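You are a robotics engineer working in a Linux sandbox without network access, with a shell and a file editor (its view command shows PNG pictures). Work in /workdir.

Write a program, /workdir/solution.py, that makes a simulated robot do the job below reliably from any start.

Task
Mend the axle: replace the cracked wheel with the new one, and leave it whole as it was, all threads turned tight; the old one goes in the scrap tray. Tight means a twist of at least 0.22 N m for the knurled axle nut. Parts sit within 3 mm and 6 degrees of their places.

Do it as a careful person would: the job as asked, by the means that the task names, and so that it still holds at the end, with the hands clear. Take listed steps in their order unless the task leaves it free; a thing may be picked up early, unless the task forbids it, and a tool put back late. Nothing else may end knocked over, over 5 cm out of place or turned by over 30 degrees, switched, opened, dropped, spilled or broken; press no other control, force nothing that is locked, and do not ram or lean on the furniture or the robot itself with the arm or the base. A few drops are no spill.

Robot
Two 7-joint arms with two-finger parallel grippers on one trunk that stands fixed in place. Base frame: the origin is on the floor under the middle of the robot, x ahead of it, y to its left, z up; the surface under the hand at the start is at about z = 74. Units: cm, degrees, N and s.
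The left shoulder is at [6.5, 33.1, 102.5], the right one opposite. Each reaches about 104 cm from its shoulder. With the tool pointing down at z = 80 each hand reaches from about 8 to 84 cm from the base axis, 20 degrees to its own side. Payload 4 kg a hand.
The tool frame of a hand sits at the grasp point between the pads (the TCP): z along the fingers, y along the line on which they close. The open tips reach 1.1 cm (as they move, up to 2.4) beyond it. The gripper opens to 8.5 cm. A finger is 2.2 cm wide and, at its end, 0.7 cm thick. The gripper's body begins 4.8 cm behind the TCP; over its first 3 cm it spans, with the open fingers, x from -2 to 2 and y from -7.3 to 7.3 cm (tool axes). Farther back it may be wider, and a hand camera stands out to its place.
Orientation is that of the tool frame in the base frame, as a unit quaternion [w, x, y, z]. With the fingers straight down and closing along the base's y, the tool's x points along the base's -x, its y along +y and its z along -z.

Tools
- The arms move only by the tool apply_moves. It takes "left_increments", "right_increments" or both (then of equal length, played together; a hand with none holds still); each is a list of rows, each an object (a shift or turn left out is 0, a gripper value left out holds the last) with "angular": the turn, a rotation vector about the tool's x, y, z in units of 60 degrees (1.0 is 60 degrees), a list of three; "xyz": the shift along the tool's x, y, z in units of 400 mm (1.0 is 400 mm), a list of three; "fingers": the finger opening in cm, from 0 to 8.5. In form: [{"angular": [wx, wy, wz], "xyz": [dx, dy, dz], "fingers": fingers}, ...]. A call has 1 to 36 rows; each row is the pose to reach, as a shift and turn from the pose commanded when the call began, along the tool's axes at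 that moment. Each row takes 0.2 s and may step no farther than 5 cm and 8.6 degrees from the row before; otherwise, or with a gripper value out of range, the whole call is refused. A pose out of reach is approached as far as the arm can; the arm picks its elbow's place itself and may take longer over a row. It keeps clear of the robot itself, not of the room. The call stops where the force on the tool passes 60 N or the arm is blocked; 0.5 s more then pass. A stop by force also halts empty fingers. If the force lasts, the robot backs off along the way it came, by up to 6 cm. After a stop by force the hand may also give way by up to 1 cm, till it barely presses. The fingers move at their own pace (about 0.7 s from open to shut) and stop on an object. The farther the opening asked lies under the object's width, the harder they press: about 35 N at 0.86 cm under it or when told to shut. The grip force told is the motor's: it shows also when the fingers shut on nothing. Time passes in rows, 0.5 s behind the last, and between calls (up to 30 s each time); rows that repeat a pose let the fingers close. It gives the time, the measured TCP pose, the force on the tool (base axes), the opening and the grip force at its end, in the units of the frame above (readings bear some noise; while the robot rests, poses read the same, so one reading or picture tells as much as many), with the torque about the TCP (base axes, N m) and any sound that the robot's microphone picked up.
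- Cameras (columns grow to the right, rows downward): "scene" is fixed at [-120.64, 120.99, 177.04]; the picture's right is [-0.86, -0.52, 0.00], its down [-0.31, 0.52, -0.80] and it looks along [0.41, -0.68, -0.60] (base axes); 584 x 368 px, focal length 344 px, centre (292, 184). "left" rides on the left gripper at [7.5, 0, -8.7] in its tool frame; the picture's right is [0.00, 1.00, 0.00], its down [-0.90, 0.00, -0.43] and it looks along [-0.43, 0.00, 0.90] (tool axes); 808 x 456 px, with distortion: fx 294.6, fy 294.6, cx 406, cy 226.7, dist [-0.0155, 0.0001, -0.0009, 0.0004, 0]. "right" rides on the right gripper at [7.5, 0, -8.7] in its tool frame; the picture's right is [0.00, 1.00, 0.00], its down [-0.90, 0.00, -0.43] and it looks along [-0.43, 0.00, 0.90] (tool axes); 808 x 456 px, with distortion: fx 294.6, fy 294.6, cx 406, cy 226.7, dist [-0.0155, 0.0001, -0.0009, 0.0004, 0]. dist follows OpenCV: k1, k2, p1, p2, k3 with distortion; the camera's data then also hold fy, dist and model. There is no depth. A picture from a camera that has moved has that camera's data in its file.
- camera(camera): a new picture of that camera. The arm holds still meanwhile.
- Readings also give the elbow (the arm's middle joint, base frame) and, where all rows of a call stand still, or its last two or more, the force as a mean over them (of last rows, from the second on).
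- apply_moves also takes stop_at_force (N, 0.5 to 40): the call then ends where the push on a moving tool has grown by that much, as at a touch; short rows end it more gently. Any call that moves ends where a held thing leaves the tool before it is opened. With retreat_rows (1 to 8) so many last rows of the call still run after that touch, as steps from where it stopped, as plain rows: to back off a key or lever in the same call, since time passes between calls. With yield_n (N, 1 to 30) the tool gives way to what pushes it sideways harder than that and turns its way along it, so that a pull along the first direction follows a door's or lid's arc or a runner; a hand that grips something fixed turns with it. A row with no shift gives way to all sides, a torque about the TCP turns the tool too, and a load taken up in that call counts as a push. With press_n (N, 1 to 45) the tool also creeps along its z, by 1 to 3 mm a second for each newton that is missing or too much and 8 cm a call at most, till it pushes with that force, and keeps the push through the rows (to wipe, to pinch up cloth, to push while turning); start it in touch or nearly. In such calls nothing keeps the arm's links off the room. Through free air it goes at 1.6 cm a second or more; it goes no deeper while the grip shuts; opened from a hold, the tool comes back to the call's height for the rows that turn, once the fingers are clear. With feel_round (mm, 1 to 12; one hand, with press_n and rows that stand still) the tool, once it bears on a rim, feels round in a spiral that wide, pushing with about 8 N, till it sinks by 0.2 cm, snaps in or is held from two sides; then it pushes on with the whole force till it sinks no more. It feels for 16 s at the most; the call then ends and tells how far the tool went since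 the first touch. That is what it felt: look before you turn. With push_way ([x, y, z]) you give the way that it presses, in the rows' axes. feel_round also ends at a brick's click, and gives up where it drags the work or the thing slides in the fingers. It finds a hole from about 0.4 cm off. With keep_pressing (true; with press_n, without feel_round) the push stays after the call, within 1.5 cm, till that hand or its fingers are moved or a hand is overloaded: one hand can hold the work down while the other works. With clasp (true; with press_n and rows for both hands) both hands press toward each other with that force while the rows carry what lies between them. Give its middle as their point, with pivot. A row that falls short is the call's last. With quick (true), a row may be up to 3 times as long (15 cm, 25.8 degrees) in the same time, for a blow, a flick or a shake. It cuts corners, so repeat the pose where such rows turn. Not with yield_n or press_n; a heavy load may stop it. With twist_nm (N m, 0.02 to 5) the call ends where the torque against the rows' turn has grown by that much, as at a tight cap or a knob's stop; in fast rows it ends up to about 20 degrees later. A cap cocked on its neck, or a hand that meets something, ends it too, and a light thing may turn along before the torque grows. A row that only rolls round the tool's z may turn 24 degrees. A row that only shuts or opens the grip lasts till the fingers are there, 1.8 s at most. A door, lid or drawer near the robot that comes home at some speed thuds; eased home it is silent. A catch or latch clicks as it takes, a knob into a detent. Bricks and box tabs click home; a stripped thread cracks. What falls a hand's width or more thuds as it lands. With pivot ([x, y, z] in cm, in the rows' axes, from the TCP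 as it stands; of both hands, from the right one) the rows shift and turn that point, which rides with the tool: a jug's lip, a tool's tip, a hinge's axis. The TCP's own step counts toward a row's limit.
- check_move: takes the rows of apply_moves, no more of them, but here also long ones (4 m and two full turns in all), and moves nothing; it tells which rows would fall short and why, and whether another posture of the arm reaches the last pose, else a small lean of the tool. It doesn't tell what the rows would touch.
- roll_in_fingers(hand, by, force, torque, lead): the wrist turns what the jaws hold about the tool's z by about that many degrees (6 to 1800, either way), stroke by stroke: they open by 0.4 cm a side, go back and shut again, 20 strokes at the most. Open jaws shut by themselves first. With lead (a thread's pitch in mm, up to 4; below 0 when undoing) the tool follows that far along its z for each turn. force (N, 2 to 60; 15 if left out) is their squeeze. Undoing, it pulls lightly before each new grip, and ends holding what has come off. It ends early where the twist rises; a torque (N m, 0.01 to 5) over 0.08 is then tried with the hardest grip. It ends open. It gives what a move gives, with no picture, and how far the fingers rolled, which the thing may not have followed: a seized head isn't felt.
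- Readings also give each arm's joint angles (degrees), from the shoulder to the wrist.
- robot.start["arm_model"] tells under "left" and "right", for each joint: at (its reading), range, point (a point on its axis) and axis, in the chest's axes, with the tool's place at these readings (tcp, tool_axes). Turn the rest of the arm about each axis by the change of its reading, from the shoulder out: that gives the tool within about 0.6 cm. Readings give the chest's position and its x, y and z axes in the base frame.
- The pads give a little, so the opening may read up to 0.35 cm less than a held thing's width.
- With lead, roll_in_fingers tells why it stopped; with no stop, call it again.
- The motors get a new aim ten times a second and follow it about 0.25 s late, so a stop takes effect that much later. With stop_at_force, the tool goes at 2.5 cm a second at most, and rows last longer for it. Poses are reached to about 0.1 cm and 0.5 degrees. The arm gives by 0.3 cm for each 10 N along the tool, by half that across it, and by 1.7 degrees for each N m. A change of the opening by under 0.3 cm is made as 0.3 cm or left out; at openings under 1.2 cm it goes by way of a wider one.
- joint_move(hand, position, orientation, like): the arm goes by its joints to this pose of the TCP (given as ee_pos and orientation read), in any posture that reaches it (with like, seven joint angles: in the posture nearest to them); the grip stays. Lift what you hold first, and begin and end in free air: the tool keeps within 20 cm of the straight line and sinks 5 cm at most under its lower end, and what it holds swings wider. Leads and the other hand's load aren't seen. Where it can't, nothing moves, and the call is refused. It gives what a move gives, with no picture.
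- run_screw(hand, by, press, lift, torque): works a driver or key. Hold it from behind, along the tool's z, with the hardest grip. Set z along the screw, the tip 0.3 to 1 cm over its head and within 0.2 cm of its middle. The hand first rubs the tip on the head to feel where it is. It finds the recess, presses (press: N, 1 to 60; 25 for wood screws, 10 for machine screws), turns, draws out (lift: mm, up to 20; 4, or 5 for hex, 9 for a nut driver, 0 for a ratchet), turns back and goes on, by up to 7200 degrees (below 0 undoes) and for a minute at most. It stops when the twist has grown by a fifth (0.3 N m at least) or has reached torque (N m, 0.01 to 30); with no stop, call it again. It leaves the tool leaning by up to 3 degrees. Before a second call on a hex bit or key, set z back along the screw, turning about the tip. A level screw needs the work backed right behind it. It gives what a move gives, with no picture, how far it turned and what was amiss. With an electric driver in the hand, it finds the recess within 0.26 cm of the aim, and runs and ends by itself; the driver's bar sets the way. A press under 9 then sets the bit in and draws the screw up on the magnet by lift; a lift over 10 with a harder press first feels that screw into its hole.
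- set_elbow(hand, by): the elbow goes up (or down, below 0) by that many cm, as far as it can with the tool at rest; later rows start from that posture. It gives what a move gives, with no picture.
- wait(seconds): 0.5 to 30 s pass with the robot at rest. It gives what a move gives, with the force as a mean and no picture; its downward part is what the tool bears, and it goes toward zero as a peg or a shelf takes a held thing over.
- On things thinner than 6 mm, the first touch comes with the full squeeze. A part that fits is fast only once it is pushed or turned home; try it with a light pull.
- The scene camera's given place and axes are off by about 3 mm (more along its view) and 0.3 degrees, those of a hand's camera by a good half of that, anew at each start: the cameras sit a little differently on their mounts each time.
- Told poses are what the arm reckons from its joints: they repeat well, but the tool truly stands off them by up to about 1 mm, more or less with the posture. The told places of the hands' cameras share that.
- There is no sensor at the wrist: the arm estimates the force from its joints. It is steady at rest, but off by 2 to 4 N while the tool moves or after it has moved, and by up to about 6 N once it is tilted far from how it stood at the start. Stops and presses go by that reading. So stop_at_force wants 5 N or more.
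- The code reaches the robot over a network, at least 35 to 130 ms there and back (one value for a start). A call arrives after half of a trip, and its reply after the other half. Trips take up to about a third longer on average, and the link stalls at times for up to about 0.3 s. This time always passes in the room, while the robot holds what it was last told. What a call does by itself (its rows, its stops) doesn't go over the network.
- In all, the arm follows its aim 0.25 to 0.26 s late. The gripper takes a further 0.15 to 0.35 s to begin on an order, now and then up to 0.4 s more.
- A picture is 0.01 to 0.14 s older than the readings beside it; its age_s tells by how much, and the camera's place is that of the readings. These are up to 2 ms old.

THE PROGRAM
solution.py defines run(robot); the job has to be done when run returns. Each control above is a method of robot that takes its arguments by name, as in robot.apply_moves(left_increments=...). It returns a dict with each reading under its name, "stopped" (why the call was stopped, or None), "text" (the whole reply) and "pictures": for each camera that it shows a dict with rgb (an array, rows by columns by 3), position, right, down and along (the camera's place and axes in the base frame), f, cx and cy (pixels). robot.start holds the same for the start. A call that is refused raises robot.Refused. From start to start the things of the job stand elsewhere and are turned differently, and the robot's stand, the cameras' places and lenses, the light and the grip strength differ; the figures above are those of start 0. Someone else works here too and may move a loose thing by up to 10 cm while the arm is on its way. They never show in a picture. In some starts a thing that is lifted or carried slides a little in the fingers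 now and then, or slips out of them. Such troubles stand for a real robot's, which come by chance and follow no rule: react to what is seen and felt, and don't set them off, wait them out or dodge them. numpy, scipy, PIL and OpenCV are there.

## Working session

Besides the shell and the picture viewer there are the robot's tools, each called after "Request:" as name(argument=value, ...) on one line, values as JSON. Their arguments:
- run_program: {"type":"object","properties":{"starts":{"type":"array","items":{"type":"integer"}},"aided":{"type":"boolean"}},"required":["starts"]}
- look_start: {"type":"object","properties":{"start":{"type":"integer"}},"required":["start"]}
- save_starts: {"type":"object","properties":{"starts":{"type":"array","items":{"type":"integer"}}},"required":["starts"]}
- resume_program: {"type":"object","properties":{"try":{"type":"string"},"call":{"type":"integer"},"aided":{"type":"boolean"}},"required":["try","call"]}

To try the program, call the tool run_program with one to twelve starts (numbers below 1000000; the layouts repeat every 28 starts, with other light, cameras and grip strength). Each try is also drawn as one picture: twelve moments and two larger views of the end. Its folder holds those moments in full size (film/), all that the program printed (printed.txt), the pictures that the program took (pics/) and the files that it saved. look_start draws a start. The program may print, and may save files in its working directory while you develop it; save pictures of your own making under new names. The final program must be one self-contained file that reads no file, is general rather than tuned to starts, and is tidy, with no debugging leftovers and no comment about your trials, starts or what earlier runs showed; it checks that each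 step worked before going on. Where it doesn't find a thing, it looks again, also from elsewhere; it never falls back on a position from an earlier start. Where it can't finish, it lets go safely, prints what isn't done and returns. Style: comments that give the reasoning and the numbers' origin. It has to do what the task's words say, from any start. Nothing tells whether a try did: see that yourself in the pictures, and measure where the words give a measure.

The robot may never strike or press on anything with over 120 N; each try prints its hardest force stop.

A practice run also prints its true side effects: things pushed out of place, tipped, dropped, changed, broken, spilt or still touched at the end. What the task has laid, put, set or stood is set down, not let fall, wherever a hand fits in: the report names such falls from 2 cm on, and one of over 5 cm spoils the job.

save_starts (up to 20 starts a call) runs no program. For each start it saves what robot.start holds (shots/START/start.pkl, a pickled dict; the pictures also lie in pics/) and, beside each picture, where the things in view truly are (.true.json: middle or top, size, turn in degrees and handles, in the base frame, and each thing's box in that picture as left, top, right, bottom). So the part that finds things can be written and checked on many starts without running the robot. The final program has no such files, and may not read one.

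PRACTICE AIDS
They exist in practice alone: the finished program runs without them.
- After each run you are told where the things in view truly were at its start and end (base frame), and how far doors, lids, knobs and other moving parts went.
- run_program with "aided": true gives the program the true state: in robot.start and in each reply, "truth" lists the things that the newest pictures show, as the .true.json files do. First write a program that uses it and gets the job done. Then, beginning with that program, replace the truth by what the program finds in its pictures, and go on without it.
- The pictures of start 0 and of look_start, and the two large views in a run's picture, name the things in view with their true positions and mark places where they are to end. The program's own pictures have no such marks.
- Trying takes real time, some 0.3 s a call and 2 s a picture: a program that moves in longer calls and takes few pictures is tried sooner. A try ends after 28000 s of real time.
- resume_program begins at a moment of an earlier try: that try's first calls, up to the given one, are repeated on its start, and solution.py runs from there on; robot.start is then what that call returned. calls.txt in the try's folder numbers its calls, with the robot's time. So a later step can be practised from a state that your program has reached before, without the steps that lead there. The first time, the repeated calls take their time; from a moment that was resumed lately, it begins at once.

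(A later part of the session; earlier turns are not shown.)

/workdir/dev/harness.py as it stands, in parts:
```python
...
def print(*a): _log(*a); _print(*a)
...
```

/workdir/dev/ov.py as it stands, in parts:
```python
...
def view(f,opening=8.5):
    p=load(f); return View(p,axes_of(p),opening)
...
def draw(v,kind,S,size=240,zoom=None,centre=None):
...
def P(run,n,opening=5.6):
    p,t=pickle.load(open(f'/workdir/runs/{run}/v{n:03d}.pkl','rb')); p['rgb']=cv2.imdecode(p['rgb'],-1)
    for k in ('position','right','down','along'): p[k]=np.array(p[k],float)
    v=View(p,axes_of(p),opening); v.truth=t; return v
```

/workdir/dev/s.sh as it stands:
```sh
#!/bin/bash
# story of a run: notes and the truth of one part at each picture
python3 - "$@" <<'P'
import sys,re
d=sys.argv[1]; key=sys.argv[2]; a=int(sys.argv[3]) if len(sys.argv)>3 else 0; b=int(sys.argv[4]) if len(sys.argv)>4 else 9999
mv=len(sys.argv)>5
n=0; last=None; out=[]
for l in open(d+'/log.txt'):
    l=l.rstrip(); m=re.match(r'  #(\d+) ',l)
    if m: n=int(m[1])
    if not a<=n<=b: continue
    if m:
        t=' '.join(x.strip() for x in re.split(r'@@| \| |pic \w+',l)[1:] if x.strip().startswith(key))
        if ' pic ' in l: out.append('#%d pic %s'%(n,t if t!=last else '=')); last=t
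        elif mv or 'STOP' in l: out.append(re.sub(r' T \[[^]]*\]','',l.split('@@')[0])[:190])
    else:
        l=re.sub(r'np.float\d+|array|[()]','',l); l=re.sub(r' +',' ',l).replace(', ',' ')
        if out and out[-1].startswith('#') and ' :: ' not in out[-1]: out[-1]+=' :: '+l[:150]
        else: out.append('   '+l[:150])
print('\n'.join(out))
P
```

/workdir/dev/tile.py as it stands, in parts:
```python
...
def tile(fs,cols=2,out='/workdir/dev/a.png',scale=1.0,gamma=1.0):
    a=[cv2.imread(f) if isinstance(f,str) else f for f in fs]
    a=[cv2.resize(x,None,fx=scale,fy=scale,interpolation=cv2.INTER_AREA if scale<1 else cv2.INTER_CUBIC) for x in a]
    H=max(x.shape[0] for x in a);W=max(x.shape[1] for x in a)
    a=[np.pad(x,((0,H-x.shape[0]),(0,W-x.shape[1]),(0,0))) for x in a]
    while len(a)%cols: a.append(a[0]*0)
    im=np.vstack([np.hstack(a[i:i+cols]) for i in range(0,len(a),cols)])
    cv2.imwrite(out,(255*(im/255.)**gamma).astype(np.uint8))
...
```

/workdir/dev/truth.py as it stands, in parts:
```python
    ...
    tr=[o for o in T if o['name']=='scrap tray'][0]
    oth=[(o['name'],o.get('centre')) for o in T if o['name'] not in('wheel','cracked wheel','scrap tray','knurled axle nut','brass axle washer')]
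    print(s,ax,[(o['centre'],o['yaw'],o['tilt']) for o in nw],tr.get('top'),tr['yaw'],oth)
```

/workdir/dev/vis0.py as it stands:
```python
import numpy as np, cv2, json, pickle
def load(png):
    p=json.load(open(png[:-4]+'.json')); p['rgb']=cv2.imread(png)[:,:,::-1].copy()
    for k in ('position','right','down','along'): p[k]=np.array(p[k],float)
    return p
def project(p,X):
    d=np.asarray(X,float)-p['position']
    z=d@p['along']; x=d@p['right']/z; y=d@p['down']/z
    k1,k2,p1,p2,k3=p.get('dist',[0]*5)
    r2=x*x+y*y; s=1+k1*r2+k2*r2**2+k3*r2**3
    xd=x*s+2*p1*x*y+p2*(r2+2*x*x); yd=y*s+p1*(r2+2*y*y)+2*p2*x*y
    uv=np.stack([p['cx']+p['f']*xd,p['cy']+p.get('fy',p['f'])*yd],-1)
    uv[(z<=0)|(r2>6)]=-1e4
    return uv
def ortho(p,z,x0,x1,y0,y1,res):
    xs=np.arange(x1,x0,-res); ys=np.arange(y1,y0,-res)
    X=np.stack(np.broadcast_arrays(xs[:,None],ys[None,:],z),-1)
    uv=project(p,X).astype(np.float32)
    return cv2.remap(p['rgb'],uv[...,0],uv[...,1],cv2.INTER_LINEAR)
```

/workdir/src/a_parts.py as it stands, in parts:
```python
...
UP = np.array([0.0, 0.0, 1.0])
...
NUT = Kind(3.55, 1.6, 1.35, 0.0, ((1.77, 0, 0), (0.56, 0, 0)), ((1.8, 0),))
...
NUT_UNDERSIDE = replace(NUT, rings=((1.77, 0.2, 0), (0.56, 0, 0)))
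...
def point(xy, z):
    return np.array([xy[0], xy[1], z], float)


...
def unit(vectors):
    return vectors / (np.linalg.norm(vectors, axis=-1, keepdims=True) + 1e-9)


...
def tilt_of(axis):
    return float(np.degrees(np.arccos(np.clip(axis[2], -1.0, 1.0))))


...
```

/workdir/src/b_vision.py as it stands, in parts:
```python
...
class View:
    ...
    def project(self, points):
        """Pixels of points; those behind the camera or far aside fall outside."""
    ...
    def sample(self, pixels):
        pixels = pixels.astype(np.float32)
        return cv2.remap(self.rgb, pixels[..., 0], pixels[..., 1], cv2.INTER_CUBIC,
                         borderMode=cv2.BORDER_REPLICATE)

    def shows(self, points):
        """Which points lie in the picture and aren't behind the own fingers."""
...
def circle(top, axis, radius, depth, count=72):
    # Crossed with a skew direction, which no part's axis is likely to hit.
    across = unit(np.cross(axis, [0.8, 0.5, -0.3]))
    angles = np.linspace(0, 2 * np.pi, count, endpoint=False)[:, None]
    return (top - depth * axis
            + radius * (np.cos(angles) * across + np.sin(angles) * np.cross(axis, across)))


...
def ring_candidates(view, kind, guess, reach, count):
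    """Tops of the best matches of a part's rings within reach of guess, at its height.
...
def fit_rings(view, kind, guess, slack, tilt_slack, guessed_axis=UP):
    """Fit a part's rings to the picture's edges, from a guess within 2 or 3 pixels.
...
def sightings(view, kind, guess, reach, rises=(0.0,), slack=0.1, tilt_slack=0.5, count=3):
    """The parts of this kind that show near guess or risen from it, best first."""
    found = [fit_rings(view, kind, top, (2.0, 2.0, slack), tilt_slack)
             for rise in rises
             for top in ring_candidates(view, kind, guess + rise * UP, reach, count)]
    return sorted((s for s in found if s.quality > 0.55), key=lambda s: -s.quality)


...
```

```bash
cd /workdir && dev/s.sh runs/022_start2 nut 55 135 | cut -c1-200; dev/s.sh runs/022_start2 washer 350 375; dev/s.sh runs/022_start21 nut 95 118 m
```

```text
   DROP nut path [ 49.9 -23.1 98.4]
   nut: it slipped out of the fingers
#60 pic nut [63.9, -17.0, 74.8] t180 :: flat nut [[63.95 -16.87 75.6] 0.9 0.0 [63.93 -16.85 75.6] 0.87 0.0 [64.8 -9.4 75.6] 0.68 0.0 [60.55 -12.35 75.6] 0.63 0.0 [64.03 -16.85 75.6] 1.0 0.0 
   guesses [[64.0 -16.8 75.6] [0.0 0.0 1.0] 1.0 [64.0 -16.8 75.6] [0.0 0.0 1.0] 1.0 [64.0 -16.8 75.6] [0.0 0.0 1.0] 0.99 [63.9 -16.9 75.6] [0.0 0.0 1.0] 
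#63 pic = :: confirm [ 64. -16.8 75.6] [0. 0. 1.] 1.0 -> [[64.04 -16.9 75.98] [0.22 0.28 0.93] 0.98 [64.07 -16.9 76.0] [0.33 0.1 0.94] 0.96 [64.05 -16.89 76.0] [0.
#67 pic = :: agreed [ 63.98 -16.99 75.43] [-0.03 -0.06 1. ] 0.74 level [ 63.98 -17.01 75.6 ] 0.72
   boss [-5.6 -3.9 -3. ]
   boss [-5.8 -0.5 5.8]
   odd grip right 1.4 [ 63.32 -18.19 76.42] [ 0.4 0.71 -0.57] [ 0.87 -0.49 0. ] 5.15 55
#86 pic nut [54.1, -31.1, 74.8] t180 :: flat nut [[55.23 -32.99 75.6] 0.63 0.0 [54.12 -32.19 75.6] 0.57 0.0 [54.78 -32.1 75.6] 0.56 0.0 [54.21 -31.0 75.6] 0.72 0.1]
   boss [-8.3 -2.3 4.6]
    recovered 86
#87 pic = :: flat nut [[55.14 -32.69 75.6] 0.61 0.0 [54.2 -31.01 75.6] 0.7 0.0 [54.92 -31.69 75.6] 0.6 0.0]
   boss [-8.3 -2.5 2.7]
   nut: the fingers missed it
#96 pic nut [51.7, -24.1, 74.8] t180 :: flat nut []
#99 pic = :: flat nut []
   guesses []
   guesses [[70.0 -9.7 94.5] [-0.7 -0.3 0.7] 0.51 [70.5 -9.2 93.9] [-0.9 -0.5 -0.0] 0.48 [70.2 -9.6 94.4] [-0.3 -0.4 0.9] 0.46 [70.4 -9.3 93.9] [-0.5 -0.
#101 pic = :: confirm [70. -9.7 94.5] [-0.65 -0.27 0.71] 0.51 -> []
#103 pic = :: flat nut [[51.83 -23.96 75.6] 1.0 0.0 [66.89 -12.43 75.6] 0.66 0.0 [51.86 -23.98 75.6] 1.0 0.0 [51.86 -23.98 75.6] 1.0 0.0]
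   guesses [[51.8 -24.0 75.6] [0.0 -0.0 1.0] 1.0 [51.9 -24.0 75.6] [0.0 -0.0 1.0] 1.0 [51.9 -24.0 75.6] [0.0 -0.0 1.0] 1.0]
#106 pic = :: confirm [ 51.8 -24. 75.6] [ 0. -0. 1.] 1.0 -> [[51.84 -24.09 75.48] [-0.02 0.03 1.0] 1.0 [51.86 -24.1 75.44] [-0.05 0.05 1.0] 0.97 [52.0 -24.12 76.05]
   nut: the right arm doesn't reach there
#113 pic = :: flat nut [[82.69 -19.43 75.6] 0.56 0.0]
   guesses []
   guesses [[70.1 -9.8 94.5] [-0.7 -0.3 0.7] 0.58 [70.2 -9.6 94.4] [-0.0 -0.5 0.9] 0.55 [70.7 -9.2 93.9] [-0.8 -0.6 -0.0] 0.53 [70.1 -9.8 94.5] [-0.4 -0.
#115 pic = :: confirm [70.1 -9.8 94.5] [-0.65 -0.27 0.71] 0.58 -> []
#117 pic = :: flat nut [[51.83 -23.95 75.6] 1.0 0.0 [60.31 -12.42 75.6] 0.62 0.0 [51.87 -23.98 75.6] 1.0 0.0 [51.87 -23.98 75.6] 1.0 0.0]
   guesses [[51.8 -23.9 75.6] [0.0 -0.0 1.0] 1.0 [51.9 -24.0 75.6] [0.0 -0.0 1.0] 1.0 [51.9 -24.0 75.6] [0.0 -0.0 1.0] 1.0]
#120 pic = :: confirm [ 51.8 -23.9 75.6] [ 0. -0. 1.] 1.0 -> [[51.86 -24.09 75.61] [-0.01 0.05 1.0] 1.0 [51.91 -24.11 75.79] [-0.06 0.06 1.0] 1.0 [51.9 -24.12 75.79
   nut: the right arm doesn't reach there
#127 pic = :: flat nut [[82.15 -19.68 75.6] 0.59 0.0]
   guesses []
   guesses [[70.2 -9.6 94.4] [-0.0 -0.5 0.9] 0.54 [69.9 -9.8 94.5] [-0.7 -0.6 0.5] 0.54 [69.8 -9.8 94.5] [-0.7 0.0 0.7] 0.53 [70.6 -9.2 93.9] [-0.8 -0.6 
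#129 pic = :: confirm [70.2 -9.6 94.4] [-0. -0.5 0.87] 0.54 -> []
#131 pic = :: flat nut [[51.82 -23.95 75.6] 1.0 0.0 [60.1 -12.29 75.6] 0.62 0.0 [51.85 -23.98 75.6] 1.0 0.0 [51.85 -23.97 75.6] 1.0 0.0 [51.86 -23.97 75.6] 1.0 0.0 
   guesses [[51.8 -23.9 75.6] [-0.0 -0.0 1.0] 1.0 [51.9 -24.0 75.6] [0.0 -0.0 1.0] 1.0 [51.8 -24.0 75.6] [0.0 -0.0 1.0] 1.0 [51.9 -24.0 75.6] [0.0 -0.0 1
#134 pic = :: confirm [ 51.8 -23.9 75.6] [-0. -0. 1.] 1.0 -> [[51.84 -24.09 75.54] [-0.02 0.03 1.0] 1.0 [51.85 -24.09 75.44] [-0.06 0.03 1.0] 0.97 [51.98 -24.12 76.
#350 pic washer [65.0, -8.0, 93.4] t0 :: axle fits [[0.03 -0.03 0.09] 0.85 [-0.02 -0.02 0.19] 0.81 [0.03 -0.03 0.14] 0.79 [0.0 -0.0 0.28] 0.68]
   on axle washer [65.08 -7.99 93.79] 0.85 1.3
   DROP washer path [ 43.9 -11.3 97.3]
   washer: it slipped out of the fingers
#362 pic washer [58.5, -9.5, 74.6] t15 :: flat washer [[58.76 -9.36 74.5] 0.96 0.0 [58.82 -9.35 74.5] 0.9 0.0 [50.4 -28.67 74.5] 0.62 0.0 [60.83 -12.29 74.5] 0.61 0.0 [58.36 -8.35 74.5] 0.59 0
   guesses [[58.8 -9.4 74.5] [-0.0 0.0 1.0] 0.96 [58.8 -9.3 74.5] [-0.0 0.0 1.0] 0.9]
#365 pic = :: confirm [58.8 -9.4 74.5] [-0. 0. 1.] 0.96 -> [[58.28 -9.43 75.39] [-0.58 0.02 0.81] 0.88 [58.38 -9.44 75.12] [-0.02 0.14 0.99] 0.88 [58.46 -9.45 74.95
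#369 pic = :: agreed [58.48 -9.51 74.99] [-0.24 0.01 0.97] 0.88 level [58.55 -9.41 74.5 ] 0.78
   HALT neither hand can get at the washer
  #95 t276 r n5  [36.77, -1.39, 100.17] F [-0.1, -0.1, -1.7] w 5.68 g 0.0 J [3, 56, -98, 88, 56, 98, 34]  
  #96 t280 r n17  [36.64, -1.33, 100.03] F [1.1, -0.4, -1.2] w 5.16 g 0.0 J [3, 43, -80, 88, 42, 85, -38]  
  #97 t282 r n7  [36.4, -1.18, 81.6] F [0.1, 0.4, -1.9] w 5.16 g 0.1 J [7, 56, -67, 104, 59, 63, -50]  
#98 pic nut [36.4, -1.3, 74.8] t0 :: flat nut [[36.52 -1.28 75.6] 1.0 0.1 [36.48 -1.31 75.61] 0.76 0.1]
   boss [-0.5 0. 0.6]
  #99 t285 r n10 {'stop_at_force': 8.0} [36.55, -1.3, 76.6] F [-0.2, 0.1, 0.3] w 5.16 g 0.0 J [9, 60, -62, 106, 65, 58, -54]  
  #100 t287 r n1  [36.55, -1.3, 76.62] F [-0.2, 0.0, 0.6] w 3.56 g 35.6 J [9, 60, -62, 106, 65, 58, -54]  
  #101 t289 r n9  [36.55, -1.36, 99.48] F [0.5, 0.0, -1.5] w 3.56 g 35.9 J [2, 43, -80, 89, 43, 83, -38]  
  #102 t292 r n10  [60.07, -13.01, 99.22] F [-2.1, -0.6, -0.4] w 3.56 g 35.7 J [-4, 53, -68, 58, 48, 93, -27]  
  #103 t294 r n9  [42.29, -31.03, 99.54] F [0.2, -1.2, -1.8] w 3.56 g 35.3 J [-43, 40, -80, 94, 34, 87, -38]  
  #104 t297 r n9  [42.29, -31.02, 83.58] F [0.4, -1.3, 1.4] w 6.16 g 0.0 J [-37, 52, -67, 108, 48, 67, -47]  heard: thud 
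   DROP nut vert [ 42.1 -31. 82.6]
  #105 t299 r n1  [42.26, -31.04, 83.59] F [0.1, -1.5, 1.1] w 0.0 g 24.7 J [-37, 52, -67, 108, 48, 67, -47]  
   nut: it slipped out of the fingers
  #106 t300 r n1  [42.26, -31.05, 83.59] F [0.2, -1.4, 1.2] w 5.2 g 0.0 J [-37, 52, -67, 108, 48, 67, -47]  
  #107 t302 r n7  [42.29, -31.12, 100.11] F [-0.5, -0.8, -1.1] w 5.2 g 0.0 J [-43, 39, -80, 94, 33, 88, -37]  
  #108 t305 r n13  [45.91, -29.83, 104.49] F [-0.1, 0.5, -1.7] w 5.6 g 0.1 J [-34, 8, -70, 116, 53, 59, -99]  
#109 pic nut [29.2, -30.3, 74.8] t0 :: flat nut [[71.85 -25.3 75.6] 0.67 0.0 [65.57 -25.22 75.6] 0.62 0.0 [72.96 -25.78 75.6] 0.69 0.0 [70.88 -26.05 75.6] 0.67 0.0 [71.79 -26.42 75.6] 0.64 
   guesses []
   guesses [[63.1 -14.6 93.8] [0.5 0.5 0.7] 0.35 [62.0 -13.3 93.2] [-0.9 0.5 0.0] 0.3 [61.0 -17.6 93.7] [-0.4 0.2 0.9] 0.29 [71.2 -38.3 76.8] [0.7 0.0 0.
  #110 t312 r n8  [38.29, -9.6, 104.54] F [-0.8, -0.1, -3.0] w 5.6 g 0.0 J [-9, 11, -79, 117, 55, 61, -100]  
#111 pic = :: flat nut [[63.94 -41.71 75.6] 0.78 0.0 [61.8 -20.43 75.6] 0.59 0.0 [60.01 -32.18 75.6] 0.58 0.0 [56.6 -25.83 75.6] 0.62 0.0 [57.87 -41.04 75.6] 0.6 0.
   guesses [[63.9 -41.7 75.6] [-0.0 -0.0 1.0] 0.78]
  #112 t317 r n19  [63.95, -41.68, 100.19] F [-0.7, -0.7, 0.2] w 5.6 g 0.0 J [-27, 48, -50, 54, 35, 89, -104]  
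  #113 t319 r n5  [63.95, -41.47, 89.25] F [-1.1, -2.0, 0.0] w 5.6 g 0.0 J [-29, 53, -49, 66, 39, 75, -110]  
#114 pic = :: confirm [ 63.9 -41.7 75.6] [-0. -0. 1.] 0.78 -> []
   guesses [[57.2 -39.6 76.0] [0.2 0.9 -0.5] 0.36 [60.4 -16.7 93.8] [0.7 -0.3 0.7] 0.36 [56.0 -37.9 78.4] [0.2 0.9 -0.5] 0.34 [60.7 -8.8 93.8] [0.5 0.5 0
  #115 t325 r n5  [63.9, -41.54, 100.2] F [-1.1, -0.8, -0.8] w 5.6 g 0.0 J [-27, 48, -51, 54, 35, 90, -105]  
  #116 t328 r n10  [41.4, -51.93, 104.55] F [-0.7, -0.3, 1.5] w 5.6 g 0.0 J [-56, 5, -56, 116, 49, 56, -95]  
#117 pic = :: flat nut []
   guesses []
   guesses [[45.5 -58.3 75.8] [0.8 0.6 0.0] 0.09 [47.4 -38.8 76.0] [-0.1 0.2 1.0] 0.09 [28.8 -48.4 76.3] [-0.3 -0.4 0.9] 0.09 [34.3 -58.3 76.4] [-0.7 -0.
  #118 t334 r n13  [47.44, -14.97, 104.39] F [0.5, -0.8, -2.2] w 5.6 g 0.1 J [-20, 15, -74, 114, 60, 54, -90]  
```

```bash
cd /workdir && cat > dev/t_x.py <<'E'
import sys,glob,re; sys.path.insert(0,'/workdir/dev')
from ov import *
ims=[]
for run,ns in (('022_start2',(63,67,86,106,120,103)),('022_start7',(67,71,89,137,141,104)),('022_start14',(86,90,94,116,120,135))):
  for n in ns:
    v=P(run,n); o=[o for o in v.truth if 'nut' in o['name']][0]; c=np.array(o['centre'])
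    ims.append(draw(v,NUT,[],135,centre=c))
tile(ims,6)
E
python3 dev/t_x.py; dev/s.sh runs/022_start2 nut 104 112 m; dev/s.sh runs/022_start21 nut 118 135 m;  dev/s.sh runs/022_start7 nut 107 110 m
```

```text
  #104 t302 r n9  [51.65, -23.87, 100.01] F [-0.5, 1.3, 1.6] w 5.59 g 0.1 J [-28, 44, -77, 83, -136, -85, 108]  
  #105 t304 r n5  [51.63, -23.85, 89.34] F [-0.2, -0.4, 0.2] w 5.59 g 0.1 J [-27, 51, -71, 94, -128, -72, 101]  
#106 pic nut [51.7, -24.1, 74.8] t180 :: confirm [ 51.8 -24. 75.6] [ 0. -0. 1.] 1.0 -> [[51.84 -24.09 75.48] [-0.02 0.03 1.0] 1.0 [51.86 -24.1 75.44] [-0.05 0.05 1.0] 0.97 [52.0 -24.12 76.05]
  #107 t306 r n5  [51.74, -23.9, 100.24] F [-0.4, 0.7, 1.8] w 5.59 g 0.0 J [-28, 44, -77, 83, -136, -85, 108]  
  #108 t310 r n23  [51.69, -24.07, 99.96] F [-0.4, 0.0, 1.0] w 5.59 g 0.1 J [-23, 72, -117, 84, -106, -117, 175]  
  #109 t311 r n7  [51.5, -23.89, 99.4] F [0.4, -0.3, 1.9] w 5.59 g 0.0 J [-23, 72, -116, 85, -106, -117, 175]  
   nut: the right arm doesn't reach there
  #110 t312 r n1  [51.51, -23.9, 99.4] F [0.5, -0.2, 1.9] w 5.59 g 0.1 J [-23, 72, -116, 85, -106, -117, 175]  
  #111 t313 r n2  [51.4, -23.91, 100.04] F [-0.8, 0.9, 0.6] w 5.59 g 0.1 J [-23, 72, -117, 85, -107, -117, 175]  
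  #112 t318 r n21  [46.86, -30.76, 104.63] F [0.2, 0.5, 1.3] w 5.59 g 0.0 J [-39, 35, -100, 116, -108, -89, 65]  
  #118 t334 r n13  [47.44, -14.97, 104.39] F [0.5, -0.8, -2.2] w 5.6 g 0.1 J [-20, 15, -74, 114, 60, 54, -90]  
#119 pic nut [29.2, -30.3, 74.8] t0 :: flat nut [[72.18 -41.35 75.6] 0.73 0.0 [56.47 -33.25 75.6] 0.56 0.0 [72.79 -26.27 75.6] 0.79 0.0 [70.9 -25.75 75.6] 0.71 0.0]
   guesses [[72.8 -26.3 75.6] [0.0 -0.0 1.0] 0.79]
  #120 t341 r n27  [69.41, -29.34, 100.05] F [-0.1, 0.8, 0.0] w 5.6 g 0.0 J [-32, 65, -95, 65, 67, 84, 104]  
  #121 t342 r n5  [69.34, -29.48, 88.44] F [0.0, -0.3, -1.3] w 5.6 g 0.0 J [-35, 74, -91, 76, 75, 74, 99]  
#122 pic = :: confirm [ 72.8 -26.3 75.6] [ 0. -0. 1.] 0.79 -> []
   guesses [[66.1 -13.7 94.5] [-0.5 -0.5 0.7] 0.61 [66.1 -13.5 94.4] [-0.5 0.0 0.9] 0.61 [66.1 -13.5 94.5] [-0.5 0.5 0.7] 0.6 [66.6 -13.5 94.1] [0.1 -0.2
  #123 t348 r n5  [69.37, -29.37, 100.19] F [0.7, 2.1, -1.3] w 5.6 g 0.0 J [-32, 65, -95, 65, 67, 85, 104]  
  #124 t351 r n20  [67.24, -18.48, 105.65] F [0.7, 0.0, -1.8] w 5.6 g 0.0 J [-4, 66, -108, 34, 85, 114, 175]  
   nut: the right arm doesn't reach there
  #125 t352 r n1  [67.22, -18.48, 105.68] F [0.7, -0.2, -1.4] w 5.6 g 0.1 J [-4, 66, -108, 34, 85, 114, 175]  
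  #126 t353 r n23  [66.57, -18.74, 105.62] F [1.4, 0.0, -1.9] w 5.6 g 0.1 J [-4, 67, -114, 37, 90, 117, 175]  
   nut: the right arm doesn't reach there
  #127 t354 r n1  [66.58, -18.73, 105.64] F [1.5, -0.1, -1.8] w 5.6 g 0.0 J [-4, 67, -114, 37, 90, 117, 175]  
  #128 t355 r n23  [65.93, -18.97, 105.5] F [1.9, -1.1, -0.4] w 5.6 g 0.1 J [-5, 67, -114, 39, 90, 117, 175]  
   nut: the right arm doesn't reach there
  #129 t356 r n1  [65.94, -18.97, 105.53] F [1.9, -0.9, -0.4] w 5.6 g 0.0 J [-5, 67, -114, 39, 90, 117, 175]  
  #130 t357 r n22  [65.32, -19.16, 105.33] F [0.0, -0.6, -0.6] w 5.6 g 0.0 J [-6, 67, -114, 42, 89, 118, 175]  
   nut: the right arm doesn't reach there
  #131 t358 r n1  [65.32, -19.14, 105.34] F [0.0, -0.7, -0.4] w 5.6 g 0.1 J [-6, 67, -114, 42, 89, 118, 175]  
  #132 t359 r n22  [64.76, -19.28, 105.2] F [-0.1, -1.1, -1.6] w 5.6 g 0.0 J [-7, 67, -112, 45, 87, 117, 175]  
   nut: the right arm doesn't reach there
  #133 t360 r n1  [64.76, -19.26, 105.21] F [-0.1, -1.2, -1.4] w 5.6 g 0.1 J [-7, 67, -112, 45, 87, 117, 175]  
  #134 t361 r n22  [64.19, -19.42, 105.11] F [-0.2, -1.7, -1.0] w 5.6 g 0.1 J [-7, 67, -112, 47, 87, 117, 175]  
   nut: the right arm doesn't reach there
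  #135 t362 r n1  [64.19, -19.41, 105.1] F [0.0, -1.5, -0.7] w 5.6 g 0.1 J [-7, 67, -112, 47, 87, 117, 175]  
#107 pic nut [80.1, 20.7, 75.8] t90 nut [71.0, 73.0, 74.8] t0 :: confirm [82.3 39.9 78.1] [-0.87 -0. -0.5 ] 0.54 -> [[82.39 40.5 78.22] [-0.43 -0.17 0.89] 0.76 [82.35 40.48 78.37] [-0.97 0.24 0.0] 0.74 [82.21 40.47 
  #108 t296 l n5  [75.07, 44.21, 100.15] F [0.0, 0.7, -0.9] w 5.6 g 0.1 J [-50, 58, -73, 68, 41, 51, 121]  
  #109 t300 l n30  [74.98, 44.21, 100.05] F [0.1, -0.3, -2.0] w 5.6 g 0.1 J [-45, 84, -123, 68, 93, 84, 175]  
  #110 t301 l n18  [74.98, 44.18, 100.08] F [0.1, -0.7, -2.5] w 5.6 g 0.0 J [-45, 84, -122, 68, 92, 84, 175]  
   nut: the left arm doesn't reach there
```

View /workdir/dev/a.png

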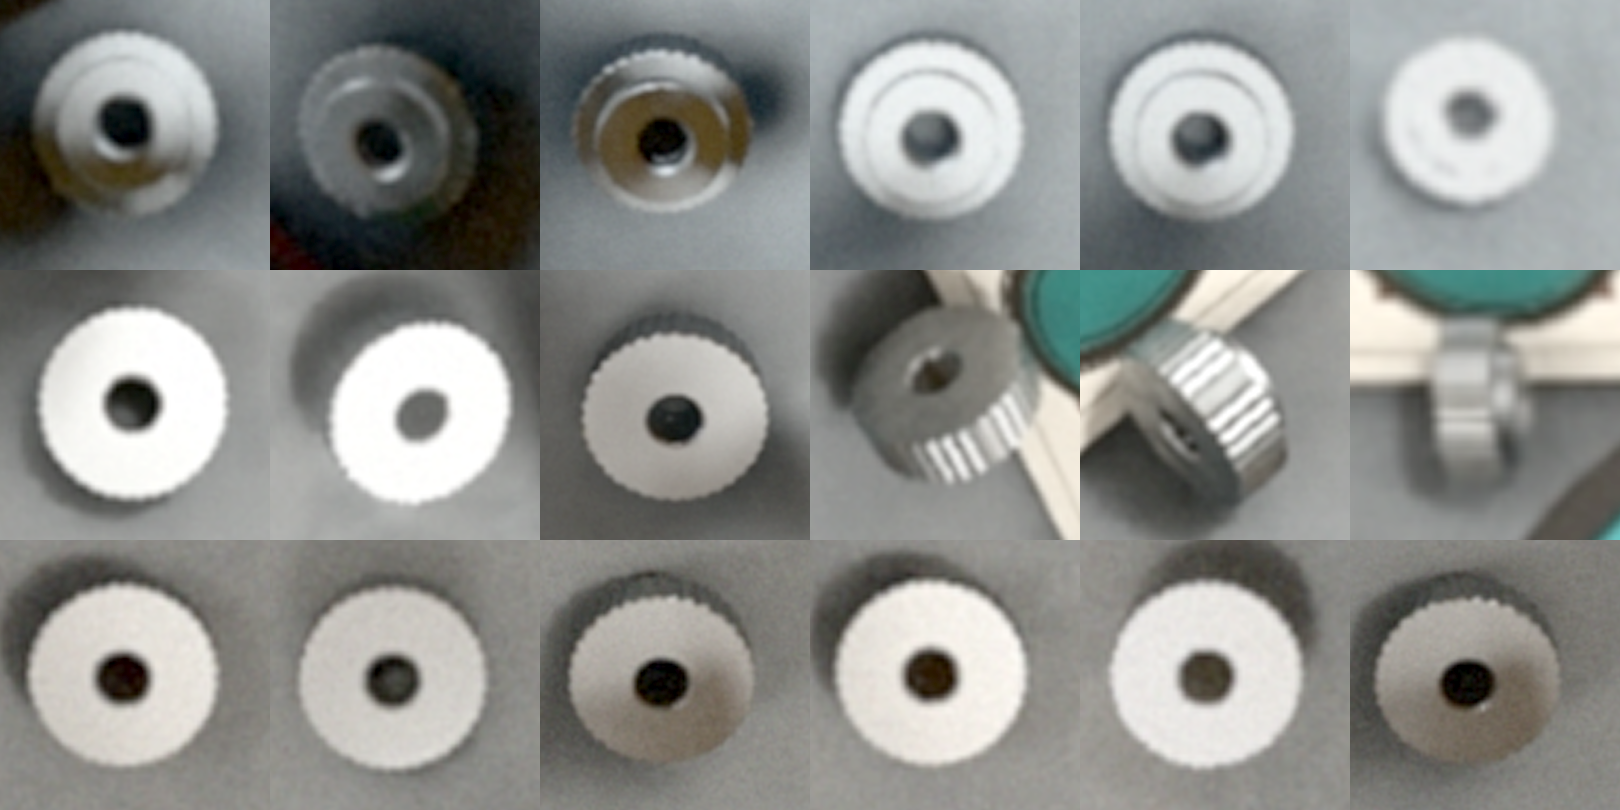

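```bash
cd /workdir && python3 - <<'E'
import pickle,numpy as np
s=pickle.load(open('shots/0/start.pkl','rb'))
m=s['arm_model']['left']
J=m['joints'] if 'joints' in m else m
print(m.keys() if isinstance(m,dict) else type(m))
for j in (J if isinstance(J,list) else J.values()): print(j)
E
cat > dev/t_x.py <<'E'
import sys,glob,re; sys.path.insert(0,'/workdir/dev')
from ov import *
def boss(view, seen):
    radii=np.arange(0.9,1.51,0.04)
    rings=np.stack([circle(seen.top,seen.axis,r,0.1) for r in radii],1)
    grey=view.sample(view.project(rings)).mean(2)[view.shows(rings).all(1)]
    bend=np.abs(grey[:,:-6]-2*grey[:,3:-3]+grey[:,6:]).max(1)
    return np.percentile(bend,[25,50,65,80]).round(1)
D=[]
for run in sorted(glob.glob('/workdir/runs/022*')):
  run=run.split('/')[-1]
  for f in sorted(glob.glob(f'/workdir/runs/{run}/v*.pkl')):
    n=int(f[-7:-4]); v=P(run,n); o=[o for o in v.truth if 'axle nut' in o['name']]
    if not o or o[0]['tilt'] not in (0,180) or o[0]['centre'][2]>75: continue
    top=point(o[0]['centre'],75.6); d=np.linalg.norm(v.origin-top)
    if d>30 or not v.shows(circle(top,UP,1.8,0)).all(): continue
    up=o[0]['tilt']==0
    S=sightings(v,NUT if up else NUT_UNDERSIDE,top,1,slack=.05)
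    if not S: print(run,n,'none'); continue
    if not up: D.append((v,S[0].top))
    if up or n<125 or n>280: print(run,n,'up' if up else 'DOWN','d%.0f'%d,'slant %.0f'%tilt_of(unit(v.origin-top)),round(S[0].quality,2),boss(v,S[0]))
for dep in (0.2,0.3,0.4,0.5):
  print(dep,[(b,np.round(np.percentile([fit_rings(v,replace(NUT,rings=((1.77,dep,0),(b,0,0))),t,(2,2,.05),.5).quality for v,t in D],[0,15,50]),2).tolist()) for b in (0.52,0.56,0.6)])
E
python3 dev/t_x.py
```

```text
dict_keys(['at', 'range', 'point', 'axis', 'slides', 'tcp', 'tool_axes'])
[79.38, -8.42, 45.21, 75.08, 6.43, 110.78, 147.65]
[[-175.0, 175.0], [-126.0, 126.0], [-175.0, 175.0], [2.0, 145.0], [-175.0, 175.0], [-117.0, 117.0], [-175.0, 175.0]]
[[6.0, 33.0, -12.84], [6.53, 33.1, 0.0], [6.59, 36.25, 20.81], [5.66, 38.75, 41.69], [21.79, 27.84, 49.14], [30.16, 22.55, 52.9], [30.16, 22.55, 36.15]]
[[0.0, 0.0, -1.0], [0.9829, 0.1844, 0.0], [-0.027, 0.144, 0.9892], [0.563, 0.8199, -0.104], [0.7912, -0.4984, 0.3545], [0.5327, 0.8463, 0.0008], [0.0002, 0.0008, -1.0]]
[False, False, False, False, False, False, False]
[30.16, 22.56, 21.95]
[[-1.0, -0.0029, -0.0002], [-0.0029, 1.0, 0.0008], [0.0002, 0.0008, -1.0]]
022_start14 62 up d24 slant 18 1.0 [2.6 3.1 3.5 4.2]
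022_start14 66 up d24 slant 18 1.0 [2.2 2.8 3.4 3.9]
022_start14 70 up d16 slant 28 0.95 [3.9 5.5 6.1 7.7]
022_start14 86 up d24 slant 19 1.0 [2.3 2.9 3.4 3.6]
022_start14 90 up d24 slant 18 1.0 [2.2 2.9 3.4 3.8]
022_start14 94 up d16 slant 28 0.9 [3.1 4.2 4.8 6. ]
022_start14 116 up d24 slant 18 1.0 [2.  2.8 3.1 3.5]
022_start14 120 up d24 slant 17 1.0 [2.  3.  3.3 3.9]
022_start14 135 up d16 slant 28 0.9 [2.8 4.2 4.9 5.7]
022_start14 137 up d17 slant 27 0.89 [3.2 4.1 4.7 5.5]
022_start2 63 DOWN d24 slant 2 0.81 [ 8.2 13.3 16.7 19.3]
022_start2 67 DOWN d24 slant 29 0.77 [ 5.5 10.9 18.7 26.3]
022_start2 86 DOWN d17 slant 27 0.58 [17.7 24.8 40.4 64.6]
022_start2 87 none
022_start2 106 DOWN d24 slant 18 0.98 [11.6 16.2 26.2 39.8]
022_start2 120 DOWN d24 slant 18 0.97 [13.5 16.5 23.9 31.9]
022_start2 271 up d24 slant 18 0.99 [1.4 1.7 2.1 2.4]
022_start2 275 up d24 slant 18 0.99 [1.6 2.1 2.4 2.8]
022_start2 279 up d17 slant 27 0.64 [2.7 4.1 5.1 6.6]
022_start2 296 DOWN d24 slant 19 1.0 [ 3.1  4.5 16.5 30.2]
022_start2 300 DOWN d24 slant 18 0.95 [ 8.2 11.9 18.7 47.3]
022_start2 320 up d24 slant 18 0.99 [1.5 1.9 2.2 2.5]
022_start2 324 up d24 slant 18 1.0 [1.4 2.  2.2 2.7]
022_start2 328 up d17 slant 27 0.6 [3.  4.  4.8 8. ]
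022_start2 339 up d24 slant 18 1.0 [1.7 2.1 2.5 3. ]
022_start2 343 up d24 slant 18 1.0 [1.4 1.8 2.2 2.4]
022_start2 347 up d16 slant 27 0.57 [3.  4.3 5.1 9.4]
022_start21 67 DOWN d24 slant 19 1.0 [ 3.3  7.4 37.1 69. ]
022_start21 71 DOWN d24 slant 18 0.93 [23.4 42.3 69.5 86.8]
022_start21 90 up d24 slant 19 1.0 [1.3 1.7 1.8 2.1]
022_start21 94 up d24 slant 18 1.0 [1.1 1.4 1.6 1.7]
022_start21 98 up d17 slant 27 0.99 [1.8 2.9 3.5 4.7]
022_start7 67 up d24 slant 2 1.0 [0.8 1.1 1.4 1.8]
022_start7 71 up d24 slant 29 1.0 [0.6 0.8 0.9 1.1]
022_start7 89 up d17 slant 27 0.99 [1.5 1.9 2.3 2.5]
022_start7 90 up d17 slant 27 0.99 [1.5 2.1 2.4 2.8]
0.2 [(0.52, [0.74, 0.87, 0.97]), (0.56, [0.61, 0.89, 0.97]), (0.6, [0.56, 0.87, 0.94])]
0.3 [(0.52, [0.77, 0.93, 0.99]), (0.56, [0.76, 0.93, 0.99]), (0.6, [0.57, 0.92, 0.94])]
0.4 [(0.52, [0.78, 0.95, 1.0]), (0.56, [0.74, 0.91, 0.99]), (0.6, [0.54, 0.89, 0.92])]
0.5 [(0.52, [0.76, 0.93, 1.0]), (0.56, [0.65, 0.91, 0.97]), (0.6, [0.65, 0.89, 0.91])]
```

```bash
cd /workdir && cat > dev/t_x.py <<'E'
import sys,glob,re; sys.path.insert(0,'/workdir/dev')
from ov import *
ims=[]
for run,n in (('022_start2',279),('022_start2',328),('022_start2',347),('022_start14',135),('022_start7',89),('022_start2',86)):
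    v=P(run,n); o=[o for o in v.truth if 'axle nut' in o['name']]; top=point(o[0]['centre'],75.6)
    S=[fit_rings(v,NUT,t,(2,2,.05),.5) for t in ring_candidates(v,NUT,top,1,3)]; S.sort(key=lambda s:-s.quality)
    ims.append(draw(v,NUT,S,250,centre=top))
    rs=np.arange(0.3,2.1,0.01)
    R=np.stack([circle(S[0].top,UP,r,0) for r in rs],1); col=v.sample(v.project(R))
    g=np.linalg.norm(col[:,4:]-col[:,:-4],axis=2); rr=rs[2:-2]
    a=rr[g[:,rr<0.9].argmax(1)]; b=rr[rr>1.4][g[:,rr>1.4].argmax(1)]
    print(run,n,(S[0].top-top).round(2),np.percentile(a,[10,50,90]).round(2),np.percentile(b,[10,50,90]).round(2))
tile(ims,3)
E
python3 dev/t_x.py; grep -h 'flat nut' runs/022_start2/log.txt | tail -3 | cut -c1-200
```

```text
022_start2 279 [ 0.15  0.19 -0.03] [0.46 0.49 0.52] [1.67 1.73 1.76]
022_start2 328 [ 0.19  0.2  -0.02] [0.44 0.49 0.53] [1.62 1.71 1.78]
022_start2 347 [ 0.24  0.23 -0.02] [0.43 0.48 0.54] [1.62 1.71 1.78]
022_start14 135 [ 0.24  0.28 -0.02] [0.45 0.53 0.56] [1.72 1.75 1.8 ]
022_start7 89 [ 0.05 -0.03 -0.02] [0.51 0.54 0.57] [1.74 1.77 1.79]
022_start2 86 [ 0.71 -0.17  0.  ] [0.48 0.72 0.89] [1.41 1.68 1.94]
flat nut [([50.8, -29.39, 75.6], 0.81, 0.0), ([51.92, -31.25, 75.6], 0.67, 0.0), ([50.69, -29.4, 75.61], 0.82, 0.1), ([51.88, -30.82, 75.6], 0.6, 0.0)]
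flat nut [([50.62, -29.35, 75.6], 1.0, 0.0), ([66.22, -10.32, 75.6], 0.61, 0.0), ([50.64, -29.35, 75.6], 1.0, 0.0), ([50.64, -29.35, 75.6], 1.0, 0.0), ([50.64, -29.35, 75.6], 1.0, 0.0), ([50.65, -29.3
flat nut [([50.54, -29.4, 75.6], 0.76, 0.0), ([51.56, -31.42, 75.6], 0.65, 0.0), ([51.55, -30.12, 75.6], 0.56, 0.0), ([50.45, -29.45, 75.61], 0.78, 0.1)]
```

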